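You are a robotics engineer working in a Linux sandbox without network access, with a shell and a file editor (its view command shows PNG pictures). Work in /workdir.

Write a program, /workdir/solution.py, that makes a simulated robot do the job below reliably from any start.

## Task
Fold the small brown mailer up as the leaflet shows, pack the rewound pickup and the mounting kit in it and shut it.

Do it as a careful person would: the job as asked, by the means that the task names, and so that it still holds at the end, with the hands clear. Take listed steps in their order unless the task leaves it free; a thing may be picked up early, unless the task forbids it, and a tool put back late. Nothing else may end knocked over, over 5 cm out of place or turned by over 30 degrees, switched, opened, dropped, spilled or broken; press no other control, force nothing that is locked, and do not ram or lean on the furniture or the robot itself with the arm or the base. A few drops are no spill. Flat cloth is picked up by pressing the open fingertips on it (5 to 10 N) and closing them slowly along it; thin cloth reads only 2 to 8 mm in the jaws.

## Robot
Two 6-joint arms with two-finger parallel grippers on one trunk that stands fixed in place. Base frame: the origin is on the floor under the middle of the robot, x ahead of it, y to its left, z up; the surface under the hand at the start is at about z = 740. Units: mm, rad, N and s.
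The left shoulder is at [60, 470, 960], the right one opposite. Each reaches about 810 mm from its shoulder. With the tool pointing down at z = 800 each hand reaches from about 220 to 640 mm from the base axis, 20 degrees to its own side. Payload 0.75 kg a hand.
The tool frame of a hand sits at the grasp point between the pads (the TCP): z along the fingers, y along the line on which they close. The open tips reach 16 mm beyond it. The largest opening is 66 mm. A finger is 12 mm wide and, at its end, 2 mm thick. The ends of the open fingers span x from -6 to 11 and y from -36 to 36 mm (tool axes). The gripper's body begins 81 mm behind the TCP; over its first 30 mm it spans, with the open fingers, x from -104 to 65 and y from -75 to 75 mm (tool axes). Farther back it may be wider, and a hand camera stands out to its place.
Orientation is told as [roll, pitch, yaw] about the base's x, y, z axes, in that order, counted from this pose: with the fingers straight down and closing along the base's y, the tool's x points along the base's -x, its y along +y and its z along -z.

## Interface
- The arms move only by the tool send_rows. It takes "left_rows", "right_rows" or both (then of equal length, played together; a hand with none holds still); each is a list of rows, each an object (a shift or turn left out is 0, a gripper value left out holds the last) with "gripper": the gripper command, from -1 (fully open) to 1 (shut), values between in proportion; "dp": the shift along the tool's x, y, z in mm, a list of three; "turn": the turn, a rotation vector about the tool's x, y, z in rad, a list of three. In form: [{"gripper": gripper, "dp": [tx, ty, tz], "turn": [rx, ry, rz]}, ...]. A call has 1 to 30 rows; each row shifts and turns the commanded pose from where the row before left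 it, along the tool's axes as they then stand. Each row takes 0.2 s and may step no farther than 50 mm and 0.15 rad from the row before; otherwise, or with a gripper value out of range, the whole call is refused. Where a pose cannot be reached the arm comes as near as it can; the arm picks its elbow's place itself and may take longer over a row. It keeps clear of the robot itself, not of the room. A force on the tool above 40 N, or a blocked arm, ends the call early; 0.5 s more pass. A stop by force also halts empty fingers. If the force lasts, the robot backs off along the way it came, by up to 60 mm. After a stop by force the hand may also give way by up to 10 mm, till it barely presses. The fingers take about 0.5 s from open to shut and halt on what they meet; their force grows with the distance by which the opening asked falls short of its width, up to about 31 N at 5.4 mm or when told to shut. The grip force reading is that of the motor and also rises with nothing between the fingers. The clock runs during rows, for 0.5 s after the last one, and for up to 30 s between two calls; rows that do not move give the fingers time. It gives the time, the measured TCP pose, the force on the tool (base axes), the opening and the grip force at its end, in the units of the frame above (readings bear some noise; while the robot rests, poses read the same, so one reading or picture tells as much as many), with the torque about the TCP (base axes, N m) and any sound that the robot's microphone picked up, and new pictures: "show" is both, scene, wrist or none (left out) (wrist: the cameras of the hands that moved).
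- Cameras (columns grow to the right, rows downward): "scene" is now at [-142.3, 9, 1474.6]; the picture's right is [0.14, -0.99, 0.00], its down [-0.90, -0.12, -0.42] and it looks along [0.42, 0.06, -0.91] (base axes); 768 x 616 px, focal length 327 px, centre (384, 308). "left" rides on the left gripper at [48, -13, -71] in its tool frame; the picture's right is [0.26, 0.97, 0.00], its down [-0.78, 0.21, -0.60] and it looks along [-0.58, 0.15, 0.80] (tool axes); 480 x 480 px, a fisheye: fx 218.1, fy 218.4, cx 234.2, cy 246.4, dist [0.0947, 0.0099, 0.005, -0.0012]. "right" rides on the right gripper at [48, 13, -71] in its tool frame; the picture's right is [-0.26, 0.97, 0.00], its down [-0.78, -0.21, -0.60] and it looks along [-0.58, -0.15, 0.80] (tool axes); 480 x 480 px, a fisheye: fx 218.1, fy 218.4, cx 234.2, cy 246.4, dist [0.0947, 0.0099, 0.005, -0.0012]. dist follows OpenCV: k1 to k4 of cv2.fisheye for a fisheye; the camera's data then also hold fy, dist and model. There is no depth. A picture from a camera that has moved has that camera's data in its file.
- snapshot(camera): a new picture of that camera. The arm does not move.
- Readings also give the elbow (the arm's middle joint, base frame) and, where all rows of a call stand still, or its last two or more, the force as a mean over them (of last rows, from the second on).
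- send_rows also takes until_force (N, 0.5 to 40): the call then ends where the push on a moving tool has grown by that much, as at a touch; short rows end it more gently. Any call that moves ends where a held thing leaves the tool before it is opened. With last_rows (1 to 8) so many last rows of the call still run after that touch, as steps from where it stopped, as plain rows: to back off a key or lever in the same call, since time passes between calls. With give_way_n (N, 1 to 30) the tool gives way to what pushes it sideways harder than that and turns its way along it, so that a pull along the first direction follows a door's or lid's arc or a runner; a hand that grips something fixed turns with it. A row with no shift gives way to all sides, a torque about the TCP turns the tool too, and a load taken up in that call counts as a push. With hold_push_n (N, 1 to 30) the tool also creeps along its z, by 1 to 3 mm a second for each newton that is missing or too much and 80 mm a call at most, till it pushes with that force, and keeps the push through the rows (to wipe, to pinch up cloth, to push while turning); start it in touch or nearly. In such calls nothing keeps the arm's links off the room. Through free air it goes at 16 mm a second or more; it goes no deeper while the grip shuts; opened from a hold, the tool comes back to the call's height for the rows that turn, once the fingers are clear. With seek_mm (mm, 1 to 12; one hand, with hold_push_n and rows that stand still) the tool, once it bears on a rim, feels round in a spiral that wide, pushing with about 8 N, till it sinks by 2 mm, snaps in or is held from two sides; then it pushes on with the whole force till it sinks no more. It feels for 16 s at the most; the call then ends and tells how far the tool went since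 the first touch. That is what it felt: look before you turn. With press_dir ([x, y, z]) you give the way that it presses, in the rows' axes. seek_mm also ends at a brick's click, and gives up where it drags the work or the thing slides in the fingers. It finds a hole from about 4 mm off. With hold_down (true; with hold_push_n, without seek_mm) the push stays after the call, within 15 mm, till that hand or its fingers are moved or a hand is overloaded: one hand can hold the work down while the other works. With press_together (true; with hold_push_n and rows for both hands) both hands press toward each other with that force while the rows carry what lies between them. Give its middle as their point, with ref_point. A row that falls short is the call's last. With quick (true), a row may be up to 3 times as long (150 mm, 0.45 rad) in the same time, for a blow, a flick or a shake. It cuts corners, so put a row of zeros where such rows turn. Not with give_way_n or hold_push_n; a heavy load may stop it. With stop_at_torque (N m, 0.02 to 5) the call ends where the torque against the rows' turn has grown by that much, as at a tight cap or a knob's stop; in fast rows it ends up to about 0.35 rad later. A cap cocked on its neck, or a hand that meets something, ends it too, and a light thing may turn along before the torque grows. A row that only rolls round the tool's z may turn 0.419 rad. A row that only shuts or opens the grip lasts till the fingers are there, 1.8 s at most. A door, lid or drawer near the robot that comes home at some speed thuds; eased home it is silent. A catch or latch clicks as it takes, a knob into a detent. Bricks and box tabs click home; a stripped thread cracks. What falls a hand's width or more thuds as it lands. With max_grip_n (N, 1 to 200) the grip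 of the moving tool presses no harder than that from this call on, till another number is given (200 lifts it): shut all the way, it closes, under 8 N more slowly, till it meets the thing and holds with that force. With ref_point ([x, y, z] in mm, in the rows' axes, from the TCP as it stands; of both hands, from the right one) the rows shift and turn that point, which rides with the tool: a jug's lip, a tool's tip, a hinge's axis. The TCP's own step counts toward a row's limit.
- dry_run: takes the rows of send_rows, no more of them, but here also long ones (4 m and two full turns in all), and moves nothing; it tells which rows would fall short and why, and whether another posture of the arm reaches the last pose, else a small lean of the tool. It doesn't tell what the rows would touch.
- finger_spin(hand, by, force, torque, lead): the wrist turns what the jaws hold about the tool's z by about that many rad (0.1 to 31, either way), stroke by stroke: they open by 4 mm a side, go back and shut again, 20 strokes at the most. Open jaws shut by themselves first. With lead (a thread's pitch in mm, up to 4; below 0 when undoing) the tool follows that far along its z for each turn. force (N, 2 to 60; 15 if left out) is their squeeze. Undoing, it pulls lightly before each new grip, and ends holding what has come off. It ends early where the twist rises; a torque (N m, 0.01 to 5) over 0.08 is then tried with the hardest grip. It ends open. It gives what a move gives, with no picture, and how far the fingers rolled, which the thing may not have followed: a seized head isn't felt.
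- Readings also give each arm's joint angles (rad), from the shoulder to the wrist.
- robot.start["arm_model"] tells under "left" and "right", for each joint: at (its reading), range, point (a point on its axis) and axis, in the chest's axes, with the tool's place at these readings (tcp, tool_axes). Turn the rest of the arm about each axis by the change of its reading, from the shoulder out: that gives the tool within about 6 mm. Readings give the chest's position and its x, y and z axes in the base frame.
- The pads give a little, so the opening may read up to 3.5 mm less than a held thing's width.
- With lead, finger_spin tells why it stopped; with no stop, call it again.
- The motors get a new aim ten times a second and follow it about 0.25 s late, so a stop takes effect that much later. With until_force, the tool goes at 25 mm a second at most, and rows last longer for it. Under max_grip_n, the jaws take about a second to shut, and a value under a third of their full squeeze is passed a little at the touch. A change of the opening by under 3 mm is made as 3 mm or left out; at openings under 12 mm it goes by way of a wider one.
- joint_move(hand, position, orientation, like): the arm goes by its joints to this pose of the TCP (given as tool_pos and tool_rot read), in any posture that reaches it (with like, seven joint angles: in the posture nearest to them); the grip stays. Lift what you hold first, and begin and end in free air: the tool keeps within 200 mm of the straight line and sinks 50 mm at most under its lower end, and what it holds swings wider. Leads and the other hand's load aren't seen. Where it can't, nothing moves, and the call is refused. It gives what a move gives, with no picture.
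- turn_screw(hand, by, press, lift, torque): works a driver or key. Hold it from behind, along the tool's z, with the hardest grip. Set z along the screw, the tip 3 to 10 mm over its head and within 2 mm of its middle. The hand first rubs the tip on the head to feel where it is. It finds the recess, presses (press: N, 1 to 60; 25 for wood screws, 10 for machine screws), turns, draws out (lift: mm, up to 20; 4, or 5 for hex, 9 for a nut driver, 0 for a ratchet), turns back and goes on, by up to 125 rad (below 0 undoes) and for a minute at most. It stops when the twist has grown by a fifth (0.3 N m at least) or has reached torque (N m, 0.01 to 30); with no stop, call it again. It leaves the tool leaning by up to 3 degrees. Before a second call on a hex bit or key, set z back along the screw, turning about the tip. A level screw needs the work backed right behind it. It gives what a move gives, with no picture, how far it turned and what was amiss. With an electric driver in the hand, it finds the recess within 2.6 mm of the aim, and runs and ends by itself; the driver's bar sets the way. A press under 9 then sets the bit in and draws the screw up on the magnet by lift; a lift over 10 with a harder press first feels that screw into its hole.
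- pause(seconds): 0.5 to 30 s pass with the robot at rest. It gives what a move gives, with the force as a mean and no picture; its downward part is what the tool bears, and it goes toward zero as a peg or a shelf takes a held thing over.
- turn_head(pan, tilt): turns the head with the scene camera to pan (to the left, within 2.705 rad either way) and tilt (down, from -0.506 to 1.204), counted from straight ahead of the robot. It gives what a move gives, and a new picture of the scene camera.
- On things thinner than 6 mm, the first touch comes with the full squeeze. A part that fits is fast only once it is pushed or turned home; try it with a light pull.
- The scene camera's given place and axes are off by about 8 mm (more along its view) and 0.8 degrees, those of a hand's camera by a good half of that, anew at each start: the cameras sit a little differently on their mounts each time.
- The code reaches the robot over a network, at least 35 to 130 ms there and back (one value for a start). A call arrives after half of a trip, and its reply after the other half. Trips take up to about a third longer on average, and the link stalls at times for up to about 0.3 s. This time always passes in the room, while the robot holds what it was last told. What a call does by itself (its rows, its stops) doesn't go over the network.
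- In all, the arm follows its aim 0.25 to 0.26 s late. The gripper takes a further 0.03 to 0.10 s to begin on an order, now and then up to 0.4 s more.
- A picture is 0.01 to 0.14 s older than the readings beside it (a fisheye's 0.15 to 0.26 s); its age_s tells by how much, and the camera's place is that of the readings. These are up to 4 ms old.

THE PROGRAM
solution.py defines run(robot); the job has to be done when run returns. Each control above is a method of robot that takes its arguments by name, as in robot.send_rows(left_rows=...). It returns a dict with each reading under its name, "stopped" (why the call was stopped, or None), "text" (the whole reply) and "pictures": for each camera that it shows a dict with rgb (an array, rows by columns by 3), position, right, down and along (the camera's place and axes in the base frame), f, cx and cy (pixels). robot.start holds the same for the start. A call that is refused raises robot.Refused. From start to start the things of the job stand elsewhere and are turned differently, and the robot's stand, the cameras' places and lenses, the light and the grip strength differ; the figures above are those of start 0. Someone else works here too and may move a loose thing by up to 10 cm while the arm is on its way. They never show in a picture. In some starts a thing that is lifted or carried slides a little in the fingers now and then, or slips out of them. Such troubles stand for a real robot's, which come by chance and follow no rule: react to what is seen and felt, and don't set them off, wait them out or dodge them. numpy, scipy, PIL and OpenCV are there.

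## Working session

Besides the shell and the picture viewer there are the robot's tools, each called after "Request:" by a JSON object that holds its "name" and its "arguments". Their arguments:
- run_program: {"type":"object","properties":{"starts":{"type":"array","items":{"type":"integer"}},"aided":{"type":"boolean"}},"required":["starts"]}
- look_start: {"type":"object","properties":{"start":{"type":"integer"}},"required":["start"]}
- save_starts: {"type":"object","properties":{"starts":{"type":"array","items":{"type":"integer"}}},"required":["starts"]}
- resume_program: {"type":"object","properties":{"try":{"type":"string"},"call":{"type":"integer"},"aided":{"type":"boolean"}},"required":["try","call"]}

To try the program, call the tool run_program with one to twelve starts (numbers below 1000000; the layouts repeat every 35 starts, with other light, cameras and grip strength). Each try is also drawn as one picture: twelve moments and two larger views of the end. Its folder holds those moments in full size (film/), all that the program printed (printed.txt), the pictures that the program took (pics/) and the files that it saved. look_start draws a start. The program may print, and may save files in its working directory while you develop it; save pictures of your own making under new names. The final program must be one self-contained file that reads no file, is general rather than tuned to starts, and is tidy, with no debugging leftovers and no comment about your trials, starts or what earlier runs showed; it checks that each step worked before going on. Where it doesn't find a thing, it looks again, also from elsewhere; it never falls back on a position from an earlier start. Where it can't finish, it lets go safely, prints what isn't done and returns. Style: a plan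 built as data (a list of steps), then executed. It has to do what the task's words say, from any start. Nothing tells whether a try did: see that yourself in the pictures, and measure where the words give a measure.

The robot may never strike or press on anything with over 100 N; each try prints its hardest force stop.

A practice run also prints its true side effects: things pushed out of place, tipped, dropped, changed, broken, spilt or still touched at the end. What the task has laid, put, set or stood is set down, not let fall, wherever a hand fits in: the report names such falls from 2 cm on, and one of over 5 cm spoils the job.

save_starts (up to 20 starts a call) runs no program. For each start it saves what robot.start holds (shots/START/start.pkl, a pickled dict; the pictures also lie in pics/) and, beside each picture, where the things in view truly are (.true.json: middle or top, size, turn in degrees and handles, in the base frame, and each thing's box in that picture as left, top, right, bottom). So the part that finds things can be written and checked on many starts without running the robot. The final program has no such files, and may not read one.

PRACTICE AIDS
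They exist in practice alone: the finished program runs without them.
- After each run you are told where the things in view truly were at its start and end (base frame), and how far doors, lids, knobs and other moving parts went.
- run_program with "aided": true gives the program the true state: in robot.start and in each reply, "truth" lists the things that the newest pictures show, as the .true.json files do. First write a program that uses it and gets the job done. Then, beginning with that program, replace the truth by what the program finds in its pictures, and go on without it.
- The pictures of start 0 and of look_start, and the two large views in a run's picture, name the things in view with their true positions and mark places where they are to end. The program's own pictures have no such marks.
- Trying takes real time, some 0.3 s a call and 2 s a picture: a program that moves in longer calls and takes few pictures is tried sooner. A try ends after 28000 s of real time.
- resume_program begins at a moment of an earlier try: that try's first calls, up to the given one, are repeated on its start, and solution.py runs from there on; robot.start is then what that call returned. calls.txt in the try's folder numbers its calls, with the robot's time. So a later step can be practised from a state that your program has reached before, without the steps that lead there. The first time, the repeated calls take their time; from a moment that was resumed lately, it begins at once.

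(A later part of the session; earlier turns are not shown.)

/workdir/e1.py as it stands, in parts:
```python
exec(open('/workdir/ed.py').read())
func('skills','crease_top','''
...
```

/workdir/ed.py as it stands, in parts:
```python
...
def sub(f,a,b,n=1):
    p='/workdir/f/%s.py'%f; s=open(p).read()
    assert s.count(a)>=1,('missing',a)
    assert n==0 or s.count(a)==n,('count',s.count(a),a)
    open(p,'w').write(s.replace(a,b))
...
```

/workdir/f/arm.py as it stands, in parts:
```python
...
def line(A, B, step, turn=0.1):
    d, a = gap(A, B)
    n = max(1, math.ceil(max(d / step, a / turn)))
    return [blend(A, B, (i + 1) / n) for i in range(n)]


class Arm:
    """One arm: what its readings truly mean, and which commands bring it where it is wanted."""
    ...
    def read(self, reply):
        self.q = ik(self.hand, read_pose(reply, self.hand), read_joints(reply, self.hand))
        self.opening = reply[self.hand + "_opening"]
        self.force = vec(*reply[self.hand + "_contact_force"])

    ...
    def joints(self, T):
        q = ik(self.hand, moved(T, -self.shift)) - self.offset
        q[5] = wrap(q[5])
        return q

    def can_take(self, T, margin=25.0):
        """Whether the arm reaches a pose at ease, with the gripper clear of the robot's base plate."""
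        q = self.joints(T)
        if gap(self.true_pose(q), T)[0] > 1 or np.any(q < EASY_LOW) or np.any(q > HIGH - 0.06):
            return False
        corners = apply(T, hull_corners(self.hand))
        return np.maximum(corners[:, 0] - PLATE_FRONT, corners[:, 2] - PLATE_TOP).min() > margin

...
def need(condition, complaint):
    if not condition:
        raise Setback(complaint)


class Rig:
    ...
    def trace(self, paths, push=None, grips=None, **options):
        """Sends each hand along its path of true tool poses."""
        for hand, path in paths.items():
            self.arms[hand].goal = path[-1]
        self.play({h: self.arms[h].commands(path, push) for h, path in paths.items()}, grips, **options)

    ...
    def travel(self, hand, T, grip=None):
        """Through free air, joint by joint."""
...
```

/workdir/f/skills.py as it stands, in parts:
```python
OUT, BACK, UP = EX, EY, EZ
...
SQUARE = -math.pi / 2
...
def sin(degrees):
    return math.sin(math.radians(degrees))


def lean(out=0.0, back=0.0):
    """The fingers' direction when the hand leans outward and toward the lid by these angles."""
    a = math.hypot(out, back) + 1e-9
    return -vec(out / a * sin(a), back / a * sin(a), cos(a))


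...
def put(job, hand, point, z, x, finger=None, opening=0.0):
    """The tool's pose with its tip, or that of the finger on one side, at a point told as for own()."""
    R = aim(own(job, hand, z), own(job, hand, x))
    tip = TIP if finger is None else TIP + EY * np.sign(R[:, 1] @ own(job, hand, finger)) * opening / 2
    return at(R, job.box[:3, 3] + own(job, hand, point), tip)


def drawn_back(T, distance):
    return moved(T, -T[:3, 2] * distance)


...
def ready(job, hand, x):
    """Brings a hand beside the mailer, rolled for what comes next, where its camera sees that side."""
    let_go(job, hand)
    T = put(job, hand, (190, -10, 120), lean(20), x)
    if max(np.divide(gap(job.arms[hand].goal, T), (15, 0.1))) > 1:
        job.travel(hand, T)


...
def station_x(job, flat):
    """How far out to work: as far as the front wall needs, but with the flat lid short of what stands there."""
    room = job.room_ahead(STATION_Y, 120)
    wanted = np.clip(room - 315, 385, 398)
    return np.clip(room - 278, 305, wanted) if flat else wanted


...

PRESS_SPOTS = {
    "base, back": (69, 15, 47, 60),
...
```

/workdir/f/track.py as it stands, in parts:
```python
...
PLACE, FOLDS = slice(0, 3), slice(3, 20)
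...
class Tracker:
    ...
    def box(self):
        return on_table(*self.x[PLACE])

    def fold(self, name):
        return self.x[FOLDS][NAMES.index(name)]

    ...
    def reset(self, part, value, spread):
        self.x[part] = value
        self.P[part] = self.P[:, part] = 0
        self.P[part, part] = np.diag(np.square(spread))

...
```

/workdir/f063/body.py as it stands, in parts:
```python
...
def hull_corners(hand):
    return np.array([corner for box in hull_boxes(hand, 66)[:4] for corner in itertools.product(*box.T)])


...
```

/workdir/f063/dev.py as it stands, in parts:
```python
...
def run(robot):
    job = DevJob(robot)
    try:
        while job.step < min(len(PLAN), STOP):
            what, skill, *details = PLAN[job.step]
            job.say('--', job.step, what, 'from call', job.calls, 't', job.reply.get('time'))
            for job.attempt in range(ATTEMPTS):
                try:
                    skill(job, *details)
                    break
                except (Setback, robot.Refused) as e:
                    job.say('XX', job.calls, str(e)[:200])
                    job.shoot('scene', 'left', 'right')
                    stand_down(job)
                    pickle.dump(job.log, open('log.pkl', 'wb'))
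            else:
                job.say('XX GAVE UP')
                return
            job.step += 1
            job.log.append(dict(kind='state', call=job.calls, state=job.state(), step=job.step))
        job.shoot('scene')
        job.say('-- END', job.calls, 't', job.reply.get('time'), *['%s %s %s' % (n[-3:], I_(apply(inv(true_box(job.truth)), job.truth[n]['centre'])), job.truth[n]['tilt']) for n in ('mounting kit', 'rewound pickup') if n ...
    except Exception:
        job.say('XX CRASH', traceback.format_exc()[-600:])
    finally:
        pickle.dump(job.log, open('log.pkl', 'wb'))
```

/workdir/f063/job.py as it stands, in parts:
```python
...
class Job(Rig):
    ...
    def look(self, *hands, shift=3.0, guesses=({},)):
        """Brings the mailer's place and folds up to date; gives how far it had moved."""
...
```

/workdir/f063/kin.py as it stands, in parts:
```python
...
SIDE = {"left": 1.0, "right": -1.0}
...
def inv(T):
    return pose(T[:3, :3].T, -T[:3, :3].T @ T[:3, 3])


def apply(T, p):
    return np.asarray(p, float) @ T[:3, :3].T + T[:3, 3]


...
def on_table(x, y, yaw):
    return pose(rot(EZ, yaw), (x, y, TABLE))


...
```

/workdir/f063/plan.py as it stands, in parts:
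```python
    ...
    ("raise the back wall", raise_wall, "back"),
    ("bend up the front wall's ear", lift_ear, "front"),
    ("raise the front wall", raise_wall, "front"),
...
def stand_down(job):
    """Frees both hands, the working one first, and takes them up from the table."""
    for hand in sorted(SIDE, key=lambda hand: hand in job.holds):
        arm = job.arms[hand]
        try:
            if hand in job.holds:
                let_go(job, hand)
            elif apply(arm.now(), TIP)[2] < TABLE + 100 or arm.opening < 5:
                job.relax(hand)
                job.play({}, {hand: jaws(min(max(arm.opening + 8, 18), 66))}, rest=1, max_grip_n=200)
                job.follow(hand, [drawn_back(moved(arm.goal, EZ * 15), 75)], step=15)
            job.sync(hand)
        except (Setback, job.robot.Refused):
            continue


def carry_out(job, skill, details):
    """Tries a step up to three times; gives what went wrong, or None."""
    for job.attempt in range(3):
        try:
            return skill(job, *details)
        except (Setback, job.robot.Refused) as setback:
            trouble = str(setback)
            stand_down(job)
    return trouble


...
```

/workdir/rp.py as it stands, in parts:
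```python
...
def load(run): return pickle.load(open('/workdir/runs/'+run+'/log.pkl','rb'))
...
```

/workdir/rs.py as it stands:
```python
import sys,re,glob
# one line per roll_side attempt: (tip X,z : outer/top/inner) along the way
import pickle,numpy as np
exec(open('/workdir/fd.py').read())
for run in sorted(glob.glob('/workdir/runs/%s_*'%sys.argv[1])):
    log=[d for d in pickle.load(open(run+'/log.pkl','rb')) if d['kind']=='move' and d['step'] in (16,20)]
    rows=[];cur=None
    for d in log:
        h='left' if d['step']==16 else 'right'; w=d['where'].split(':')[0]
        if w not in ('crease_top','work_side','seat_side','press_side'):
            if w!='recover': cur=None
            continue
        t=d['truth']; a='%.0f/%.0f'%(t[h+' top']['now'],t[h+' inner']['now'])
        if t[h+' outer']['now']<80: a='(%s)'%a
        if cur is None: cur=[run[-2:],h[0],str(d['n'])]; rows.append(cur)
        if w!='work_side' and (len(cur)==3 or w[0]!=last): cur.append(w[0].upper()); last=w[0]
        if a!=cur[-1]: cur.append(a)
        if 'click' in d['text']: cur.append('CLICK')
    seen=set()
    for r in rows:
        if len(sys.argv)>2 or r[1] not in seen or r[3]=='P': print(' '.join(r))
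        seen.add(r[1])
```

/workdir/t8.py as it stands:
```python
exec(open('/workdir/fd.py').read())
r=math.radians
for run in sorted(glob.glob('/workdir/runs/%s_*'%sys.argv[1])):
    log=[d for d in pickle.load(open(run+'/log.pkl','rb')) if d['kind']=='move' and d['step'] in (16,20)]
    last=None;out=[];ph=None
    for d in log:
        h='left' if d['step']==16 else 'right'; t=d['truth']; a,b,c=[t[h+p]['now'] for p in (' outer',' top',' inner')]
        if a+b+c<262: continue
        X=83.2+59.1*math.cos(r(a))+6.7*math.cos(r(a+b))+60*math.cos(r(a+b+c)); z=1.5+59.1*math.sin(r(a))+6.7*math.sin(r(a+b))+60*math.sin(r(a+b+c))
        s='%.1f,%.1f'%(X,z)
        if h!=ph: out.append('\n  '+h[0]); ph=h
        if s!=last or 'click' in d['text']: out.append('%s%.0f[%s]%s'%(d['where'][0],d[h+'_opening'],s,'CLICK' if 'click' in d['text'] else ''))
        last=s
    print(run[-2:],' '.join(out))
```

```bash
cd /workdir; cat > e2.py <<'E'
exec(open('/workdir/ed.py').read())
sub('skills','''PRESS_SPOTS = {''','''def push_ahead(job):
    """With a fingertip at each ear of the standing back wall, pushes the blank out till its front is in easy reach."""
    def P(hand, off):
        return put(job, hand, (100, 46 - 20 * sin(job.fold(hand + " back ear")) - off, 16), lean(45, -10), -BACK)

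    if job.attempt:
        job.look()
    x = station_x(job, False)
    if job.box[0, 3] > x - 12:
        return
    for hand in SIDE:
        ready(job, hand, -BACK)
    job.look(*SIDE)
    for hand in SIDE:
        job.travel(hand, drawn_back(P(hand, 12), 40), grip=1)
    job.trace({hand: line(job.arms[hand].goal, P(hand, 12), 12) for hand in SIDE})
    job.tracker.reset(PLACE, (x, job.box[1, 3], SQUARE), (5, 5, 0.03))
    for off, back in ((0, 0), (15, 0), (15, 70)):
        job.trace({hand: line(job.arms[hand].goal, drawn_back(P(hand, off), back), 8 + off) for hand in SIDE})
    job.look(*SIDE, shift=6)
    need(job.box[0, 3] > x - 15, "the blank didn't go ahead")


PRESS_SPOTS = {''')
sub('plan','''    ("bend up the front wall's ear"''','''    ("push the blank ahead", push_ahead),
    ("bend up the front wall's ear"''')
sub('plan','''        except (Setback, job.robot.Refused) as setback:
            trouble''','''        except Exception as setback:
            trouble''')
sub('plan','''        except (Setback, job.robot.Refused):''','''        except Exception:''')
E
python3 e2.py; sed -i 's/(16,20)/(17,21)/; s/==16/==17/' rs.py t8.py; cat > t10.py <<'E'
exec(open('/workdir/fd.py').read())
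exec(open('/workdir/f/skills.py').read())
start=pickle.load(open('/workdir/shots/0/start.pkl','rb'))
class J: pass
job=J()
for x in (305,350,398):
  job.box=on_table(x,18,SQUARE)
  for hand in SIDE:
    a=Arm(hand,start)
    for T in (put(job, hand, (100, 34, 16), lean(45, -10), -BACK),put(job, hand, (190, -10, 120), lean(20), -BACK)):
        c=apply(inv(job.box)@T,hull_corners(hand)); b=c[c[:,1]>45]
        print(x,hand,a.can_take(T),np.round(a.joints(T),2), np.abs(b[:,0]).min(initial=999).round())
E
python3 t10.py; cat f/track.py
```

```text
305 left True [-0.68  0.55  2.21 -2.11  0.55  1.27] 120.0
305 left True [-0.67  0.05  2.23 -0.43  0.69 -0.36] 207.0
305 right True [ 0.76  0.58  2.12  2.12  0.49 -1.2 ] 120.0
305 right True [0.76 0.11 2.14 0.4  0.69 0.47] 207.0
350 left True [-0.6   0.6   2.07 -1.88  0.54  1.08] 120.0
350 left True [-0.59  0.15  2.09 -0.43  0.75 -0.29] 207.0
350 right True [ 0.68  0.64  1.98  1.87  0.49 -1.  ] 120.0
350 right True [0.67 0.21 2.   0.4  0.75 0.4 ] 207.0
398 left True [-0.53  0.67  1.9  -1.64  0.56  0.88] 120.0
398 left True [-0.52  0.26  1.92 -0.42  0.83 -0.25] 207.0
398 right True [ 0.6   0.7   1.82  1.62  0.51 -0.78] 120.0
398 right True [0.6  0.31 1.84 0.39 0.83 0.35] 207.0


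NAMES = list(PANELS)
MAP_CORNER = vec(-220.0, -130.0)


def survey_blank():
    """A map of the panels (1 mm), and for points along their outlines: panel, place, outward normal, neighbour."""
    labels, rows = np.full((420, 440), 255, np.uint8), []
    for k, (_, _, _, outline) in enumerate(PANELS.values()):
        cv2.fillPoly(labels, [np.int32(np.round((np.array(outline) - MAP_CORNER) * 16))], k, shift=4)
    for k, (_, _, _, outline) in enumerate(PANELS.values()):
        corners = np.c_[outline, np.full(len(outline), CARD / 2)]
        for a, b in zip(corners, np.roll(corners, -1, 0)):
            normal, count = np.cross(unit(b - a), EZ), max(1, round(np.linalg.norm(b - a) / 6))
            for t in (np.arange(count) + 0.5) / count:
                p = a + (b - a) * t
                column, row = np.int32(np.round((p + normal * 1.5)[:2] - MAP_CORNER))
                rows.append((k, p, normal, labels[row, column] if labels[row, column] < 255 else k))
    return (labels, *map(np.array, zip(*rows)))


LABELS, RIM_PANEL, RIM_POINT, RIM_NORMAL, RIM_NEIGHBOUR = survey_blank()
RIM_CREASE = RIM_NEIGHBOUR != RIM_PANEL


def lineage(name):
    return [name] + lineage(PANELS[name][0]) if name else []


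CARRIES = np.array([[hinge in lineage(name) for hinge in NAMES] for name in NAMES], float)


def panel_depths(F, eye, points):
    """Where the ray from the eye through each point meets each panel: 1 is at the point, inf is nowhere."""
    back = np.linalg.inv(F)
    start = back[:, :3, :3] @ eye + back[:, :3, 3]
    way = (points - eye) @ back[:, :3, :3].transpose(0, 2, 1)
    t = (CARD / 2 - start[:, 2:]) / (way[..., 2] + 1e-9)
    cell = np.clip(start[:, None, :2] + t[..., None] * way[..., :2] - MAP_CORNER + 0.5, 0, 419).astype(int)
    return np.where((LABELS[cell[..., 1], cell[..., 0]] == np.arange(len(F))[:, None]) & (t > 0), t, np.inf)


def behind_boxes(boxes, eye, points):
    with np.errstate(divide="ignore", invalid="ignore"):
        t = (boxes[:, :, None] - eye) / (points - eye)
    enter, leave = t.min(1).max(-1), t.max(1).min(-1)
    return ((enter < leave) & (enter > 0) & (enter < 1)).any(0)


class Shot(View):
    """A picture as brightness, redness and brownness, with the grippers that may stand in it."""

    def __init__(self, name, pic, arms):
        View.__init__(self, pic)
        log = np.log(cv2.GaussianBlur(self.rgb.astype(np.float32), (0, 0), 0.7) + 10)
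        self.name = name
        self.tones = np.dstack([log[..., 1], log[..., 0] - log[..., 1], log[..., 0] - log[..., 2]])
        self.grippers = [(arm, arm.q.copy(), hull_boxes(arm.hand, arm.opening) + [[-2], [2]]) for arm in arms.values()]
        self.q = arms[name].q.copy() if name in arms else None

    def sample(self, uv):
        uv = uv.astype(np.float32)
        return cv2.remap(self.tones, uv[..., 0], uv[..., 1], cv2.INTER_LINEAR)

    def hidden(self, C, points):
        hidden = np.zeros(len(points), bool)
        for arm, q, boxes in self.grippers:
            back = arm.mount @ inv(C) if arm.hand == self.name else inv(arm.true_pose(q))
            hidden |= behind_boxes(boxes, apply(back, C[:3, 3]), apply(back, points))
        return hidden


class Rim:
    """The panels' edges that a shot should show, and how much like an edge the picture is across each."""

    def __init__(self, shot, C, F, reach):
        eye, R = C[:3, 3], F[RIM_PANEL, :3, :3]
        point = np.einsum("nij,nj->ni", R, RIM_POINT) + F[RIM_PANEL, :3, 3]
        out, face = np.einsum("nij,nj->ni", R, RIM_NORMAL), R[..., 2]
        distance = np.linalg.norm(eye - point, axis=1)
        facing = np.sum((eye - point) * face, axis=1) / distance
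        inner, outer = (panel_depths(F, eye, point + out * d) for d in (-3, 3))
        own = np.arange(len(F))[:, None] == RIM_PANEL
        inner[own] = outer[own] = np.inf
        beyond = (outer.min(0) - 1) * distance
        level = np.abs(np.sum(F[outer.argmin(0), :3, 2] * face, axis=1)) > 0.9
        uv = shot.project(point, C)
        seen = (inner.min(0) > 1) & ~(level & (beyond < 8)) & shot.within(uv) & ((point - eye) @ C[:3, 2] > 15)
        seen[seen] = ~shot.hidden(C, point[seen])
        point = (point + face * np.sign(facing)[:, None] * CARD / 2 * ~RIM_CREASE[:, None])[seen]
        self.index, self.point, self.uv = np.flatnonzero(seen), point, shot.project(point, C)
        slope = np.stack([shot.project(point + e, C) - self.uv for e in np.eye(3)], axis=-1)
        along = np.einsum("nij,nj->ni", slope, np.cross(face, out)[seen])
        bend = 1 - np.sum(F[RIM_NEIGHBOUR, :3, 2] * face, axis=1)
        clear = np.where(RIM_CREASE, np.clip(0.3 + bend, 0.3, 1), 1)
        self.weight = np.minimum(np.linalg.norm(along, axis=1) * 3, 1) * clear[seen]
        along /= np.linalg.norm(along, axis=1, keepdims=True) + 1e-9
        across = along[:, ::-1] * (1, -1)
        across *= np.sign(np.einsum("ni,nij,nj->n", across, slope, out[seen]))[:, None]
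        self.across, self.slope = across, np.einsum("ni,nij->nj", across, slope)
        self.steps = np.arange(-round(reach * 2), round(reach * 2) + 1) / 2
        self.strength = np.zeros((len(point), len(self.steps)))
        if len(point):
            steps = np.arange(-round(reach * 2) - 6, round(reach * 2) + 7) / 2
            line = self.uv[:, None] + steps[:, None] * across[:, None]
            tones = np.mean([shot.sample(line + along[:, None] * k) for k in (-1.5, 0, 1.5)], axis=0)
            change, inside, outside = tones[:, 8:-4] - tones[:, 4:-8], tones[:, :-12], tones[:, 12:]
            redder = np.clip(change[..., 1], -0.02, 0.2) * np.isinf(beyond[seen])[:, None]
            machine = (outside[..., 2] < 0.4) & (outside[..., 0] < inside[..., 0])
            self.strength = (np.abs(change[..., 0]) / 0.1 + redder / 0.04) * ((inside[..., 2] > 0.45) & ~machine)

    def nearest_edges(self, spread):
        """For each point the likeliest edge: how many pixels outward it lies, and its strength."""
        padded = np.pad(self.strength, ((0, 1), (0, 0)))
        peak = self.strength >= cv2.dilate(padded, np.ones((1, 5)))[:-1]
        merit = np.log(np.clip(self.strength * peak, 0.01, 6)) - (self.steps / spread[:, None]) ** 2 / 2
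        best, rows = np.clip(merit.argmax(1), 1, len(self.steps) - 2), np.arange(len(spread))
        a, b, c = (self.strength[rows, best + k] for k in (-1, 0, 1))
        return self.steps[best] + np.clip((c - a) / (2 * b - a - c + 1e-6), -1, 1) / 4, b

    def merit(self):
        """Above zero where most of the edges are there."""
        closeness = 1 - 0.5 * (self.steps / self.steps[-1]) ** 2
        return self.weight @ ((np.minimum(self.strength / 2.5, 1) * closeness).max(1, initial=0) - 0.45)


def lattice(centre, spans, steps):
    axes = [c + step * np.arange(-round(span / step), round(span / step) + 1) for c, span, step in zip(centre, spans, steps)]
    return np.stack(np.meshgrid(*axes), axis=-1).reshape(-1, len(axes))


def placed(places, points):
    """The points for each place (x, y, yaw) on the table."""
    c, s = np.cos(places[:, 2:]), np.sin(places[:, 2:])
    x, y, z = points.T
    return np.stack([places[:, :1] + c * x - s * y, places[:, 1:2] + s * x + c * y, TABLE + z + 0 * c], axis=-1)


def card_cue(inside, outside):
    return np.tanh((outside[..., 1] - inside[..., 1]) / 0.1) * (inside[..., 2] > 0.6)


def search(shot, C, points, normals, cue, centre, reach, turn, coarse, side=0.0):
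    """The place (x, y, yaw) where an outline stands out best in a shot, and how well (1 at the best).

    Toward the camera the outline lies lower by side, for the thing's side shows there."""
    radius = np.linalg.norm(points[:, :2], axis=1).max()
    spans = (*np.broadcast_to(reach, 2), turn)

    def contrast(places, band):
        inside, outside = (placed(places, points + normals * d) for d in (-band, band))
        low = EZ * side * (np.sum((outside - inside) * (C[:3, 3] - inside), axis=-1, keepdims=True) > 0)
        return cue(shot.sample(shot.project(inside - low, C)), shot.sample(shot.project(outside - low, C))).mean(1)

    for step in (coarse, coarse / 3, coarse / 9):
        places = lattice(centre, spans, (step, step, step * 1.5 / radius))
        scores = np.concatenate([contrast(part, max(step * 0.7, 3.0))
                                 for part in np.array_split(places, len(places) // 4000 + 1)])
        centre, spans = places[scores.argmax()], (step * 1.3, step * 1.3, step * 2 / radius)
    return centre, scores.max()


PLACE, FOLDS = slice(0, 3), slice(3, 20)
MOUNT = {"scene": slice(20, 26), "left": slice(26, 32), "right": slice(32, 38)}
SHAKE = {"scene": slice(38, 44), "left": slice(44, 50), "right": slice(50, 56)}
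JOINTS = {"left": slice(56, 65), "right": slice(65, 74)}


class Tracker:
    """One estimate of the mailer's place and folds and of the cameras' and arms' errors, kept up from edges."""

    def __init__(self, arms):
        self.arms = arms
        self.x, spread = np.zeros(74), np.ones(74)
        for name in MOUNT:
            spread[MOUNT[name]] = [8, 8, 12, .012, .012, .012] if name == "scene" else [3, 3, 6, .008, .008, .008]
        for hand in JOINTS:
            spread[JOINTS[hand]] = [.01, .008, .008, .04, .04, .04, 6, 5, 3]
        self.P = np.diag(spread ** 2)
        self.support = np.zeros((2, len(NAMES)))

    @property
    def box(self):
        return on_table(*self.x[PLACE])

    def fold(self, name):
        return self.x[FOLDS][NAMES.index(name)]

    def frames(self, x):
        return frames(on_table(*x[PLACE]), x[FOLDS])

    def camera(self, shot, x=None):
        x = self.x if x is None else x
        C, error = shot.T, x[MOUNT[shot.name]] + x[SHAKE[shot.name]]
        if shot.name in JOINTS:
            offset, shift = np.split(x[JOINTS[shot.name]], [6])
            C = moved(fk(shot.name, shot.q + offset), shift) @ self.arms[shot.name].mount
        return C @ pose(rot(error[3:]), error[:3])

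    def state(self):
        return self.x.copy(), self.P.copy()

    def restore(self, state):
        self.x, self.P = state[0].copy(), state[1].copy()
        for hand, arm in self.arms.items():
            arm.correct(*np.split(state[0][JOINTS[hand]].copy(), [6]))

    def reset(self, part, value, spread):
        self.x[part] = value
        self.P[part] = self.P[:, part] = 0
        self.P[part, part] = np.diag(np.square(spread))

    def expect(self, name, angle, spread):
        k = FOLDS.start + NAMES.index(name)
        self.reset(slice(k, k + 1), angle, [spread])

    def loosen(self, shift):
        self.P[PLACE, PLACE] += np.diag([shift, shift, shift / 200]) ** 2
        self.P[FOLDS, FOLDS] += np.diag(np.where(np.abs(self.x[FOLDS]) > 6, 2.0, 0.3) ** 2)

    def merit(self, shots, x, reach=2.5):
        F = self.frames(x)
        return sum(Rim(s, self.camera(s, x), F, reach * (1 if s.name == "scene" else 2)).merit() for s in shots)

    def slopes(self, shot, rim, x):
        """How many pixels outward each edge point moves for each unknown."""
        F, C = self.frames(x), self.camera(shot, x)
        wrench = np.c_[rim.slope, np.cross(rim.point, rim.slope)]
        J = np.zeros((len(wrench), len(x)))
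        J[:, PLACE] = wrench @ np.array([[*EX, 0, 0, 0], [*EY, 0, 0, 0], [x[1], -x[0], 0, *EZ]]).T
        for k, (_, point, axis, _) in enumerate(PANELS.values()):
            w = F[k, :3, :3] @ np.radians([*axis, 0])
            twist = np.r_[np.cross(apply(F[k], (*point, CARD / 2)), w), w]
            J[:, FOLDS.start + k] = wrench @ twist * CARRIES[RIM_PANEL[rim.index], k] * (k > 0)
        for j in np.r_[MOUNT[shot.name], SHAKE[shot.name], JOINTS.get(shot.name, slice(0, 0))]:
            D = self.camera(shot, x + 1e-5 * (np.arange(len(x)) == j)) @ inv(C)
            J[:, j] = wrench @ np.r_[D[:3, 3], rotvec(D[:3, :3])] / -1e-5
        return J

    def refine(self, shots, x):
        """Draws the model onto the edges from the guess x; gives the state, its covariance and its merit."""
        prior, doubt = np.linalg.inv(self.P), np.sqrt(np.diag(self.P))
        doubt[FOLDS] = np.minimum(doubt[FOLDS], 4) / doubt[FOLDS]
        doubt[:FOLDS.start] = doubt[FOLDS.stop:] = 1
        P = self.P * np.outer(doubt, doubt)
        for share in (1, .6, .35, .2, .1, 0, 0):
            rows = []
            for shot in shots:
                rim = Rim(shot, self.camera(shot, x), self.frames(x), 4 + share * (6 if shot.name == "scene" else 30))
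                J, scale = self.slopes(shot, rim, x), np.linalg.norm(rim.slope, axis=1)
                fine = 0.5 + 0.6 * scale
                spread = fine * 1.5 + share * np.sqrt(np.sum(J @ P * J, axis=1))
                offset, strength = rim.nearest_edges(spread)
                rows.append((J, offset, rim.weight * (strength > 1) / (1 + (2 * scale) ** 2), spread, fine))
            J, offset, weight, spread, fine = (np.concatenate(column) for column in zip(*rows))
            step = np.zeros(len(x))
            for k in range(1, 6):
                trust = weight / (1 + ((offset - J @ step) / np.maximum(1.5 * spread / k, 1.5 * fine)) ** 2) ** 2
                H = prior + J.T @ (J * trust[:, None])
                step = np.linalg.solve(H, J.T @ (trust * offset) + prior @ (self.x - x))
            x = x + step
        return x, np.linalg.inv(H), self.merit(shots, x, 1.5) - (x - self.x) @ prior @ (x - self.x) / 2

    def scan(self, shots, x):
        """Tries each doubtful crease over its whole range."""
        x, spread = x.copy(), np.sqrt(np.diag(self.P))
        for k in np.flatnonzero(spread[FOLDS] > 5) + FOLDS.start:
            merits = {}
            for d in np.arange(-2.2 * spread[k], 2.2 * spread[k], 3.0):
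                x[k] = max(self.x[k] + d, -2)
                merits[x[k]] = self.merit(shots, x) - (d / spread[k]) ** 2 / 2
            x[k] = max(merits, key=merits.get)
        return x

    def update(self, shots, tries=1, guesses=({},)):
        """Takes in new shots; gives the share of the expected edges that were found."""
        for name, part in SHAKE.items():
            self.reset(part, 0, [.4] * 3 + [.0004] * 3 if name == "scene" else [1.0] * 3 + [.004] * 3)
        starts = [self.x.copy() for _ in guesses]
        for x, guess in zip(starts, guesses):
            x[FOLDS] = [guess.get(name, self.fold(name)) for name in NAMES]
        first = max((self.refine(shots, self.scan(shots, x)) for x in starts), key=lambda fit: fit[2])
        others = np.random.default_rng(0).multivariate_normal(self.x, self.P, tries - 1)
        others[:, FOLDS] = first[0][FOLDS]
        again = [self.scan(shots, first[0])] if np.diag(self.P)[FOLDS].max() > 25 else []
        self.restore(max([first] + [self.refine(shots, x) for x in [*again, *others]], key=lambda fit: fit[2]))
        self.support[:] = 0
        for shot in shots:
            rim = Rim(shot, self.camera(shot), self.frames(self.x), 1.5 if shot.name == "scene" else 3)
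            for row, counts in enumerate((rim.strength.max(1, initial=0) > 1.2, 1)):
                self.support[row] += np.bincount(RIM_PANEL[rim.index], rim.weight * counts, len(NAMES))
        return self.support[0].sum() / (self.support[1].sum() + 10)

    def hunt(self, shot, centre, reach, turn):
        """Looks for the mailer, folded as last seen, far and wide in a scene shot."""
        F, C = frames(np.eye(4), self.x[FOLDS]), self.camera(shot)
        R = F[RIM_PANEL, :3, :3]
        points = np.einsum("nij,nj->ni", R, RIM_POINT) + F[RIM_PANEL, :3, 3]
        normals, eye = np.einsum("nij,nj->ni", R, RIM_NORMAL), apply(inv(on_table(*centre)), C[:3, 3])
        outline = np.flatnonzero(np.isinf(panel_depths(F, eye, points + normals * 5).min(0)))
        outline = outline[::len(outline) // 70 + 1]
        place, _ = search(shot, C, points[outline], normals[outline], card_cue, centre, reach, turn, 10.0)
        self.reset(PLACE, place, [15, 15, .05])
```

```bash
cd /workdir; ./mk; rm -rf f066; cp -r f f066
```

```text
(no output)
```

Request:
{"name": "run_program", "arguments": {"starts": [41,48,49,79,42,47,52,55,56,58,59,60], "aided": true}}

```text
start 41: the program ran to its end; ended at 1353 s after 759 calls; force stops 0; side effects: none; picture: runs/066_start41/film.png
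truly, at the start (base frame, mm): small brown mailer middle [340.0, 142.0, 741.0], turned -65.0 degrees; rewound pickup middle [318.0, -162.0, 756.0], turned -139.0 degrees; small brown mailer inside top [344.0, 144.0, 743.0], turned -65.0 degrees; mounting kit middle [372.0, -225.0, 756.0], turned -139.0 degrees; small brown mailer front wall middle [267.0, 108.0, 741.0], turned to 0.0 degrees (shut 90.0, open 0.0); small brown mailer back wall middle [414.0, 176.0, 741.0], turned to -0.0 degrees (shut 90.0, open 0.0); small brown mailer left outer wall middle [293.0, 245.0, 741.0], turned to -0.0 degrees (shut 90.0, open 0.0); small brown mailer right outer wall middle [387.0, 39.0, 741.0], turned to -0.0 degrees (shut 90.0, open 0.0); small brown mailer left front ear middle [225.0, 202.0, 741.0], turned to -0.0 degrees (shut 90.0, open 0.0); small brown mailer right front ear middle [311.0, 16.0, 741.0], turned to -0.0 degrees (shut 90.0, open 0.0); small brown mailer left back ear middle [369.0, 268.0, 741.0], turned to 0.0 degrees (shut 90.0, open 0.0); small brown mailer right back ear middle [455.0, 82.0, 741.0], turned to 0.0 degrees (shut 90.0, open 0.0); small brown mailer left wall top middle [279.0, 275.0, 741.0], turned to -0.0 degrees (shut 90.0, open 0.0); small brown mailer right wall top middle [401.0, 10.0, 741.0], turned to -0.0 degrees (shut 90.0, open 0.0); small brown mailer left inner wall middle [266.0, 304.0, 741.0], turned to -0.0 degrees (shut 90.0, open 0.0); small brown mailer right inner wall middle [414.0, -19.0, 741.0], turned to -0.0 degrees (shut 90.0, open 0.0)
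truly, at the end (base frame, mm): red band t-shirt middle [627.0, -423.0, 777.0], its own corners (two of the hem, then the upper outer ends) [[686.0, -397.0, 741.0], [636.0, -444.0, 741.0], [522.0, -411.0, 745.0], [601.0, -382.0, 741.0]], the middle of its top edge [615.0, -409.0, 816.0], 16% lying open; order board middle [355.0, -196.0, 744.0], turned -138.0 degrees; small brown mailer left wall top middle [364.0, 102.0, 801.0], turned to 89.1 degrees (shut 90.0, open 0.0); small brown mailer left outer wall middle [364.0, 105.0, 771.0], turned to 89.5 degrees (shut 90.0, open 0.0); small brown mailer left inner wall middle [364.0, 98.0, 772.0], turned to 90.2 degrees (shut 90.0, open 0.0); small brown mailer left lid wing middle [365.0, 93.0, 777.0], turned to 91.3 degrees (shut 90.0, open 0.0); blue shorts middle [664.0, 697.0, 771.0], its own corners (two of the hem, then the upper outer ends) [[631.0, 644.0, 741.0], [731.0, 605.0, 741.0], [733.0, 781.0, 741.0], [602.0, 724.0, 742.0]], the middle of its top edge [579.0, 782.0, 741.0], 20% lying open; small brown mailer right wall top middle [361.0, -59.0, 801.0], turned to 83.9 degrees (shut 90.0, open 0.0)
truly, parts that move: small brown mailer front wall turns from 90 (shut) to 0 (open) degrees: 0 at the start, 0 to 146.9 on the way, 89.3 at the end; small brown mailer back wall turns from 90 (shut) to 0 (open) degrees: -0 at the start, -0 to 146.2 on the way, 91.2 at the end; small brown mailer left outer wall turns from 90 (shut) to 0 (open) degrees: -0 at the start, -0.1 to 91.3 on the way, 89.5 at the end; small brown mailer right outer wall turns from 90 (shut) to 0 (open) degrees: -0 at the start, -6.5 to 90.5 on the way, 89.6 at the end; small brown mailer left front ear turns from 90 (shut) to 0 (open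) degrees: -0 at the start, -39 to 137.7 on the way, 89.4 at the end; small brown mailer right front ear turns from 90 (shut) to 0 (open) degrees: -0 at the start, -29.8 to 140.5 on the way, 89.4 at the end; small brown mailer left back ear turns from 90 (shut) to 0 (open) degrees: 0 at the start, -37.8 to 147.3 on the way, 89.4 at the end; small brown mailer right back ear turns from 90 (shut) to 0 (open) degrees: 0 at the start, -27.3 to 148 on the way, 89.5 at the end

start 48: the program ran to its end; ended at 1479 s after 851 calls; force stops 0; side effects: none; picture: runs/066_start48/film.png
truly, at the start (base frame, mm): small brown mailer middle [371.0, 176.0, 741.0], turned -57.0 degrees; rewound pickup middle [391.0, -192.0, 756.0], turned 10.0 degrees; small brown mailer inside top [374.0, 179.0, 743.0], turned -57.0 degrees; mounting kit middle [377.0, -111.0, 756.0], turned 10.0 degrees; order board middle [383.0, -149.0, 744.0], turned 10.0 degrees; small brown mailer right front ear middle [361.0, 47.0, 741.0], turned to -0.0 degrees (shut 90.0, open 0.0); small brown mailer right inner wall middle [469.0, 28.0, 741.0], turned to -0.0 degrees (shut 90.0, open 0.0); small brown mailer right wall top middle [451.0, 55.0, 741.0], turned to -0.0 degrees (shut 90.0, open 0.0); small brown mailer right outer wall middle [433.0, 82.0, 741.0], turned to -0.0 degrees (shut 90.0, open 0.0); small brown mailer front wall middle [303.0, 132.0, 741.0], turned to 0.0 degrees (shut 90.0, open 0.0); small brown mailer left front ear middle [248.0, 218.0, 741.0], turned to -0.0 degrees (shut 90.0, open 0.0); small brown mailer left outer wall middle [309.0, 271.0, 741.0], turned to -0.0 degrees (shut 90.0, open 0.0); small brown mailer back wall middle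 [439.0, 221.0, 741.0], turned to -0.0 degrees (shut 90.0, open 0.0); small brown mailer left wall top middle [291.0, 298.0, 741.0], turned to -0.0 degrees (shut 90.0, open 0.0); small brown mailer right back ear middle [494.0, 135.0, 741.0], turned to 0.0 degrees (shut 90.0, open 0.0); small brown mailer left back ear middle [381.0, 306.0, 741.0], turned to 0.0 degrees (shut 90.0, open 0.0)
truly, at the end (base frame, mm): small brown mailer inside top [376.0, 67.0, 743.0], turned -92.0 degrees; small brown mailer left wall top middle [374.0, 147.0, 801.0], turned to 86.2 degrees (shut 90.0, open 0.0); small brown mailer left outer wall middle [374.0, 150.0, 771.0], turned to 89.5 degrees (shut 90.0, open 0.0); small brown mailer left inner wall middle [374.0, 143.0, 772.0], turned to 93.1 degrees (shut 90.0, open 0.0); small brown mailer left lid wing middle [375.0, 139.0, 777.0], turned to 90.5 degrees (shut 90.0, open 0.0); order board middle [392.0, -149.0, 744.0], turned 7.0 degrees; small brown mailer lid middle [372.0, 67.0, 798.0], turned to 91.5 degrees (shut 90.0, open 0.0); small brown mailer front wall middle [320.0, 69.0, 771.0], turned to 89.3 degrees (shut 90.0, open 0.0)
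truly, parts that move: small brown mailer right front ear turns from 90 (shut) to 0 (open) degrees: -0 at the start, -28.4 to 142.9 on the way, 89.4 at the end; small brown mailer right inner wall turns from 90 (shut) to 0 (open) degrees: -0 at the start, -0 to 105.2 on the way, 94.6 at the end; small brown mailer right wall top turns from 90 (shut) to 0 (open) degrees: -0 at the start, -0.6 to 98.8 on the way, 84.7 at the end; small brown mailer right outer wall turns from 90 (shut) to 0 (open) degrees: -0 at the start, -4.1 to 90.6 on the way, 89.5 at the end; small brown mailer front wall turns from 90 (shut) to 0 (open) degrees: 0 at the start, 0 to 146.5 on the way, 89.3 at the end; small brown mailer left front ear turns from 90 (shut) to 0 (open) degrees: -0 at the start, -39 to 141.9 on the way, 89.4 at the end; small brown mailer left outer wall turns from 90 (shut) to 0 (open) degrees: -0 at the start, -0 to 90.6 on the way, 89.5 at the end; small brown mailer back wall turns from 90 (shut) to 0 (open) degrees: -0 at the start, -0 to 145.8 on the way, 91.1 at the end

start 49: the program ran to its end; ended at 924 s after 506 calls; force stops 0; side effects: parcel goods was pushed out of place; picture: runs/066_start49/film.png
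truly, at the start (base frame, mm): small brown mailer middle [342.0, 125.0, 741.0], turned -77.0 degrees; rewound pickup middle [375.0, -221.0, 756.0], turned 44.0 degrees; small brown mailer inside top [346.0, 126.0, 743.0], turned -77.0 degrees; mounting kit middle [318.0, -162.0, 756.0], turned 44.0 degrees; small brown mailer front wall middle [263.0, 107.0, 741.0], turned to 0.0 degrees (shut 90.0, open 0.0); small brown mailer back wall middle [421.0, 144.0, 741.0], turned to -0.0 degrees (shut 90.0, open 0.0); small brown mailer left outer wall middle [316.0, 235.0, 741.0], turned to -0.0 degrees (shut 90.0, open 0.0); small brown mailer left front ear middle [241.0, 207.0, 741.0], turned to -0.0 degrees (shut 90.0, open 0.0); small brown mailer right outer wall middle [368.0, 15.0, 741.0], turned to -0.0 degrees (shut 90.0, open 0.0); small brown mailer left back ear middle [396.0, 243.0, 741.0], turned to 0.0 degrees (shut 90.0, open 0.0); small brown mailer right front ear middle [288.0, 7.0, 741.0], turned to -0.0 degrees (shut 90.0, open 0.0); small brown mailer left wall top middle [309.0, 267.0, 741.0], turned to -0.0 degrees (shut 90.0, open 0.0); small brown mailer right back ear middle [443.0, 44.0, 741.0], turned to 0.0 degrees (shut 90.0, open 0.0); small brown mailer right wall top middle [375.0, -17.0, 741.0], turned to -0.0 degrees (shut 90.0, open 0.0); small brown mailer lid middle [498.0, 162.0, 741.0], turned to -0.0 degrees (shut 90.0, open 0.0); small brown mailer left inner wall middle [302.0, 298.0, 741.0], turned to -0.0 degrees (shut 90.0, open 0.0)
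truly, at the end (base frame, mm): small brown mailer middle [398.0, 9.0, 741.0], turned -96.0 degrees; rewound pickup middle [428.0, -370.0, 756.0], turned 49.0 degrees; small brown mailer inside top [402.0, 9.0, 743.0], turned -96.0 degrees; mounting kit middle [367.0, -316.0, 756.0], turned 49.0 degrees; small brown mailer right outer wall middle [386.0, -103.0, 742.0], turned to 0.4 degrees (shut 90.0, open 0.0); small brown mailer right lid wing middle [445.0, -90.0, 850.0], turned to 0.4 degrees (shut 90.0, open 0.0); small brown mailer right wall top middle [383.0, -136.0, 742.0], turned to 0.3 degrees (shut 90.0, open 0.0); small brown mailer right back ear middle [445.0, -98.0, 769.0], turned to -12.8 degrees (shut 90.0, open 0.0); small brown mailer right front ear middle [328.0, -86.0, 769.0], turned to -14.3 degrees (shut 90.0, open 0.0); small brown mailer left inner wall middle [408.0, 99.0, 803.0], turned to 64.5 degrees (shut 90.0, open 0.0); small brown mailer right inner wall middle [379.0, -168.0, 742.0], turned to 0.0 degrees (shut 90.0, open 0.0); small brown mailer left lid wing middle [465.0, 96.0, 850.0], turned to 1.4 degrees (shut 90.0, open 0.0); small brown mailer left wall top middle [410.0, 127.0, 792.0], turned to 46.2 degrees (shut 90.0, open 0.0); small brown mailer left front ear middle [375.0, 94.0, 771.0], turned to 84.8 degrees (shut 90.0, open 0.0); small brown mailer left outer wall middle [409.0, 110.0, 765.0], turned to 52.7 degrees (shut 90.0, open 0.0); small brown mailer lid middle [455.0, 3.0, 850.0], turned to 0.6 degrees (shut 90.0, open 0.0)
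truly, parts that move: small brown mailer front wall turns from 90 (shut) to 0 (open) degrees: 0 at the start, 0 to 147.1 on the way, 85.1 at the end; small brown mailer back wall turns from 90 (shut) to 0 (open) degrees: -0 at the start, -0 to 146.4 on the way, 86.6 at the end; small brown mailer left outer wall turns from 90 (shut) to 0 (open) degrees: -0 at the start, -0 to 91.6 on the way, 52.7 at the end; small brown mailer left front ear turns from 90 (shut) to 0 (open) degrees: -0 at the start, -39.3 to 143.1 on the way, 84.8 at the end; small brown mailer right outer wall turns from 90 (shut) to 0 (open) degrees: -0 at the start, -5 to 1.5 on the way, 0.4 at the end; small brown mailer left back ear turns from 90 (shut) to 0 (open) degrees: 0 at the start, -37.4 to 146.3 on the way, 112.3 at the end; small brown mailer right front ear turns from 90 (shut) to 0 (open) degrees: -0 at the start, -30.6 to 1.4 on the way, -14.3 at the end; small brown mailer left wall top turns from 90 (shut) to 0 (open) degrees: -0 at the start, -0 to 94 on the way, 46.2 at the end

start 79: the program ran to its end; ended at 1121 s after 644 calls; force stops 0; side effects: none; picture: runs/066_start79/film.png
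truly, at the start (base frame, mm): small brown mailer middle [360.0, 234.0, 741.0], turned -62.0 degrees; rewound pickup middle [323.0, -141.0, 756.0], turned -108.0 degrees; small brown mailer inside top [364.0, 236.0, 743.0], turned -62.0 degrees; mounting kit middle [401.0, -167.0, 756.0], turned -108.0 degrees; small brown mailer left lid wing middle [459.0, 392.0, 741.0], turned to 0.0 degrees (shut 90.0, open 0.0); small brown mailer left back ear middle [383.0, 362.0, 741.0], turned to 0.0 degrees (shut 90.0, open 0.0); small brown mailer lid middle [502.0, 309.0, 741.0], turned to -0.0 degrees (shut 90.0, open 0.0); small brown mailer back wall middle [432.0, 272.0, 741.0], turned to -0.0 degrees (shut 90.0, open 0.0); small brown mailer tuck flap middle [569.0, 344.0, 741.0], turned to -0.0 degrees (shut 90.0, open 0.0); small brown mailer left outer wall middle [308.0, 334.0, 741.0], turned to -0.0 degrees (shut 90.0, open 0.0); small brown mailer left wall top middle [292.0, 363.0, 741.0], turned to -0.0 degrees (shut 90.0, open 0.0); order board middle [365.0, -155.0, 744.0], turned -108.0 degrees; small brown mailer left inner wall middle [277.0, 392.0, 741.0], turned to -0.0 degrees (shut 90.0, open 0.0); small brown mailer right lid wing middle [546.0, 227.0, 741.0], turned to 0.0 degrees (shut 90.0, open 0.0); small brown mailer right front ear middle [338.0, 107.0, 741.0], turned to -0.0 degrees (shut 90.0, open 0.0); small brown mailer right inner wall middle [443.0, 77.0, 741.0], turned to -0.0 degrees (shut 90.0, open 0.0)
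truly, at the end (base frame, mm): order board middle [371.0, -166.0, 744.0], turned -108.0 degrees; small brown mailer left wall top middle [370.0, 141.0, 801.0], turned to 82.4 degrees (shut 90.0, open 0.0); small brown mailer left outer wall middle [370.0, 144.0, 771.0], turned to 89.6 degrees (shut 90.0, open 0.0); small brown mailer left inner wall middle [370.0, 137.0, 773.0], turned to 96.8 degrees (shut 90.0, open 0.0); red band t-shirt middle [677.0, -323.0, 777.0], its own corners (two of the hem, then the upper outer ends) [[736.0, -297.0, 741.0], [686.0, -344.0, 741.0], [572.0, -311.0, 745.0], [651.0, -282.0, 741.0]], the middle of its top edge [665.0, -309.0, 816.0], 16% lying open
truly, parts that move: small brown mailer left lid wing turns from 90 (shut) to 0 (open) degrees: 0 at the start, 0 to 147.7 on the way, 89 at the end; small brown mailer left back ear turns from 90 (shut) to 0 (open) degrees: 0 at the start, -38 to 143.4 on the way, 89.5 at the end; small brown mailer lid turns from 90 (shut) to 0 (open) degrees: -0 at the start, -2.6 to 91.5 on the way, 91.5 at the end; small brown mailer back wall turns from 90 (shut) to 0 (open) degrees: -0 at the start, -0 to 146.3 on the way, 91.1 at the end; small brown mailer tuck flap turns from 90 (shut) to 0 (open) degrees: -0 at the start, -0 to 108.8 on the way, 88 at the end; small brown mailer left outer wall turns from 90 (shut) to 0 (open) degrees: -0 at the start, -0 to 91.8 on the way, 89.6 at the end; small brown mailer left wall top turns from 90 (shut) to 0 (open) degrees: -0 at the start, -0.6 to 98.2 on the way, 82.4 at the end; small brown mailer left inner wall turns from 90 (shut) to 0 (open) degrees: -0 at the start, -0 to 107.3 on the way, 96.8 at the end

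start 42: the program ran to its end; ended at 1249 s after 691 calls; force stops 0; side effects: none; picture: runs/066_start42/film.png
truly, at the start (base frame, mm): small brown mailer middle [302.0, 68.0, 741.0], turned -88.0 degrees; rewound pickup middle [410.0, -174.0, 756.0], turned 130.0 degrees; small brown mailer inside top [306.0, 68.0, 743.0], turned -88.0 degrees; mounting kit middle [347.0, -226.0, 756.0], turned 130.0 degrees; order board middle [376.0, -202.0, 744.0], turned 130.0 degrees; small brown mailer left outer wall middle [298.0, 181.0, 741.0], turned to -0.0 degrees (shut 90.0, open 0.0); small brown mailer left back ear middle [378.0, 173.0, 741.0], turned to 0.0 degrees (shut 90.0, open 0.0); small brown mailer back wall middle [383.0, 71.0, 741.0], turned to -0.0 degrees (shut 90.0, open 0.0); small brown mailer left wall top middle [297.0, 214.0, 741.0], turned to -0.0 degrees (shut 90.0, open 0.0); small brown mailer left front ear middle [219.0, 168.0, 741.0], turned to -0.0 degrees (shut 90.0, open 0.0); small brown mailer front wall middle [222.0, 65.0, 741.0], turned to 0.0 degrees (shut 90.0, open 0.0); small brown mailer left inner wall middle [296.0, 246.0, 741.0], turned to -0.0 degrees (shut 90.0, open 0.0); small brown mailer right inner wall middle [309.0, -109.0, 741.0], turned to -0.0 degrees (shut 90.0, open 0.0); small brown mailer left lid wing middle [459.0, 167.0, 741.0], turned to 0.0 degrees (shut 90.0, open 0.0); small brown mailer lid middle [463.0, 74.0, 741.0], turned to -0.0 degrees (shut 90.0, open 0.0); small brown mailer right wall top middle [308.0, -78.0, 741.0], turned to -0.0 degrees (shut 90.0, open 0.0)
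truly, at the end (base frame, mm): red band t-shirt middle [627.0, -423.0, 777.0], its own corners (two of the hem, then the upper outer ends) [[686.0, -397.0, 741.0], [636.0, -444.0, 741.0], [522.0, -411.0, 745.0], [601.0, -382.0, 741.0]], the middle of its top edge [615.0, -409.0, 816.0], 16% lying open; order board middle [381.0, -200.0, 744.0], turned 131.0 degrees; small brown mailer left wall top middle [357.0, 98.0, 801.0], turned to 85.1 degrees (shut 90.0, open 0.0); small brown mailer left outer wall middle [357.0, 102.0, 771.0], turned to 89.5 degrees (shut 90.0, open 0.0); small brown mailer left inner wall middle [357.0, 95.0, 772.0], turned to 94.1 degrees (shut 90.0, open 0.0); blue shorts middle [664.0, 697.0, 771.0], its own corners (two of the hem, then the upper outer ends) [[631.0, 644.0, 741.0], [731.0, 605.0, 741.0], [733.0, 781.0, 741.0], [602.0, 724.0, 742.0]], the middle of its top edge [579.0, 782.0, 741.0], 20% lying open; small brown mailer right wall top middle [357.0, -62.0, 801.0], turned to 81.1 degrees (shut 90.0, open 0.0)
truly, parts that move: small brown mailer left outer wall turns from 90 (shut) to 0 (open) degrees: -0 at the start, -0 to 91.1 on the way, 89.5 at the end; small brown mailer left back ear turns from 90 (shut) to 0 (open) degrees: 0 at the start, -38.5 to 145.3 on the way, 89.5 at the end; small brown mailer back wall turns from 90 (shut) to 0 (open) degrees: -0 at the start, -0 to 146.3 on the way, 91.2 at the end; small brown mailer left wall top turns from 90 (shut) to 0 (open) degrees: -0 at the start, -0.1 to 92.2 on the way, 85.1 at the end; small brown mailer left front ear turns from 90 (shut) to 0 (open) degrees: -0 at the start, -38.3 to 137.3 on the way, 89.4 at the end; small brown mailer front wall turns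 from 90 (shut) to 0 (open) degrees: 0 at the start, 0 to 146.5 on the way, 89.3 at the end; small brown mailer left inner wall turns from 90 (shut) to 0 (open) degrees: -0 at the start, -0 to 108.7 on the way, 94.1 at the end; small brown mailer right inner wall turns from 90 (shut) to 0 (open) degrees: -0 at the start, -0 to 110.1 on the way, 98.1 at the end

start 47: the program ran to its end; ended at 1249 s after 689 calls; force stops 1, the hardest at 40 N; side effects: parcel goods was pushed out of place; pickup mailer flap is still touched; picture: runs/066_start47/film.png
truly, at the start (base frame, mm): small brown mailer middle [280.0, 304.0, 741.0], turned -90.0 degrees; rewound pickup middle [360.0, 23.0, 756.0], turned -174.0 degrees; small brown mailer inside top [284.0, 304.0, 743.0], turned -90.0 degrees; mounting kit middle [369.0, -58.0, 756.0], turned -174.0 degrees; order board middle [365.0, -20.0, 744.0], turned -174.0 degrees; small brown mailer right inner wall middle [280.0, 127.0, 741.0], turned to -0.0 degrees (shut 90.0, open 0.0); small brown mailer right wall top middle [280.0, 159.0, 741.0], turned to -0.0 degrees (shut 90.0, open 0.0); small brown mailer right outer wall middle [280.0, 191.0, 741.0], turned to -0.0 degrees (shut 90.0, open 0.0); small brown mailer right back ear middle [359.0, 202.0, 741.0], turned to 0.0 degrees (shut 90.0, open 0.0); small brown mailer right front ear middle [200.0, 202.0, 741.0], turned to -0.0 degrees (shut 90.0, open 0.0); small brown mailer right lid wing middle [441.0, 210.0, 741.0], turned to 0.0 degrees (shut 90.0, open 0.0); small brown mailer left outer wall middle [281.0, 417.0, 741.0], turned to -0.0 degrees (shut 90.0, open 0.0); small brown mailer left back ear middle [360.0, 406.0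, 741.0], turned to 0.0 degrees (shut 90.0, open 0.0); small brown mailer left wall top middle [281.0, 450.0, 741.0], turned to -0.0 degrees (shut 90.0, open 0.0); small brown mailer left inner wall middle [281.0, 482.0, 741.0], turned to -0.0 degrees (shut 90.0, open 0.0); small brown mailer left front ear middle [201.0, 407.0, 741.0], turned to -0.0 degrees (shut 90.0, open 0.0)
truly, at the end (base frame, mm): small brown mailer middle [427.0, -80.0, 759.0], turned -111.0 degrees; rewound pickup middle [401.0, -258.0, 756.0], turned 174.0 degrees; mounting kit middle [458.0, -66.0, 760.0], turned -21.0 degrees; small brown mailer lid middle [512.0, -112.0, 842.0], turned to -4.6 degrees (shut 90.0, open 0.0); small brown mailer right lid wing middle [467.0, -178.0, 851.0], turned to 73.7 degrees (shut 90.0, open 0.0); small brown mailer right wall top middle [418.0, -162.0, 815.0], turned to 81.1 degrees (shut 90.0, open 0.0); small brown mailer right inner wall middle [410.0, -155.0, 788.0], turned to 98.1 degrees (shut 90.0, open 0.0); small brown mailer back wall middle [482.0, -101.0, 769.0], turned to 88.9 degrees (shut 90.0, open 0.0); small brown mailer right outer wall middle [407.0, -161.0, 787.0], turned to 89.6 degrees (shut 90.0, open 0.0); small brown mailer front wall middle [391.0, -66.0, 804.0], turned to 89.6 degrees (shut 90.0, open 0.0); small brown mailer right front ear middle [382.0, -148.0, 795.0], turned to 89.4 degrees (shut 90.0, open 0.0); small brown mailer tuck flap middle [543.0, -123.0, 910.0], turned to -0.2 degrees (shut 90.0, open 0.0); small brown mailer left wall top middle [474.0, -12.0, 815.0], turned to 86.6 degrees (shut 90.0, open 0.0); small brown mailer left inner wall middle [464.0, -12.0, 788.0], turned to 92.7 degrees (shut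 90.0, open 0.0); small brown mailer left outer wall middle [466.0, -5.0, 787.0], turned to 89.5 degrees (shut 90.0, open 0.0); small brown mailer left lid wing middle [545.0, -24.0, 842.0], turned to 1.2 degrees (shut 90.0, open 0.0)
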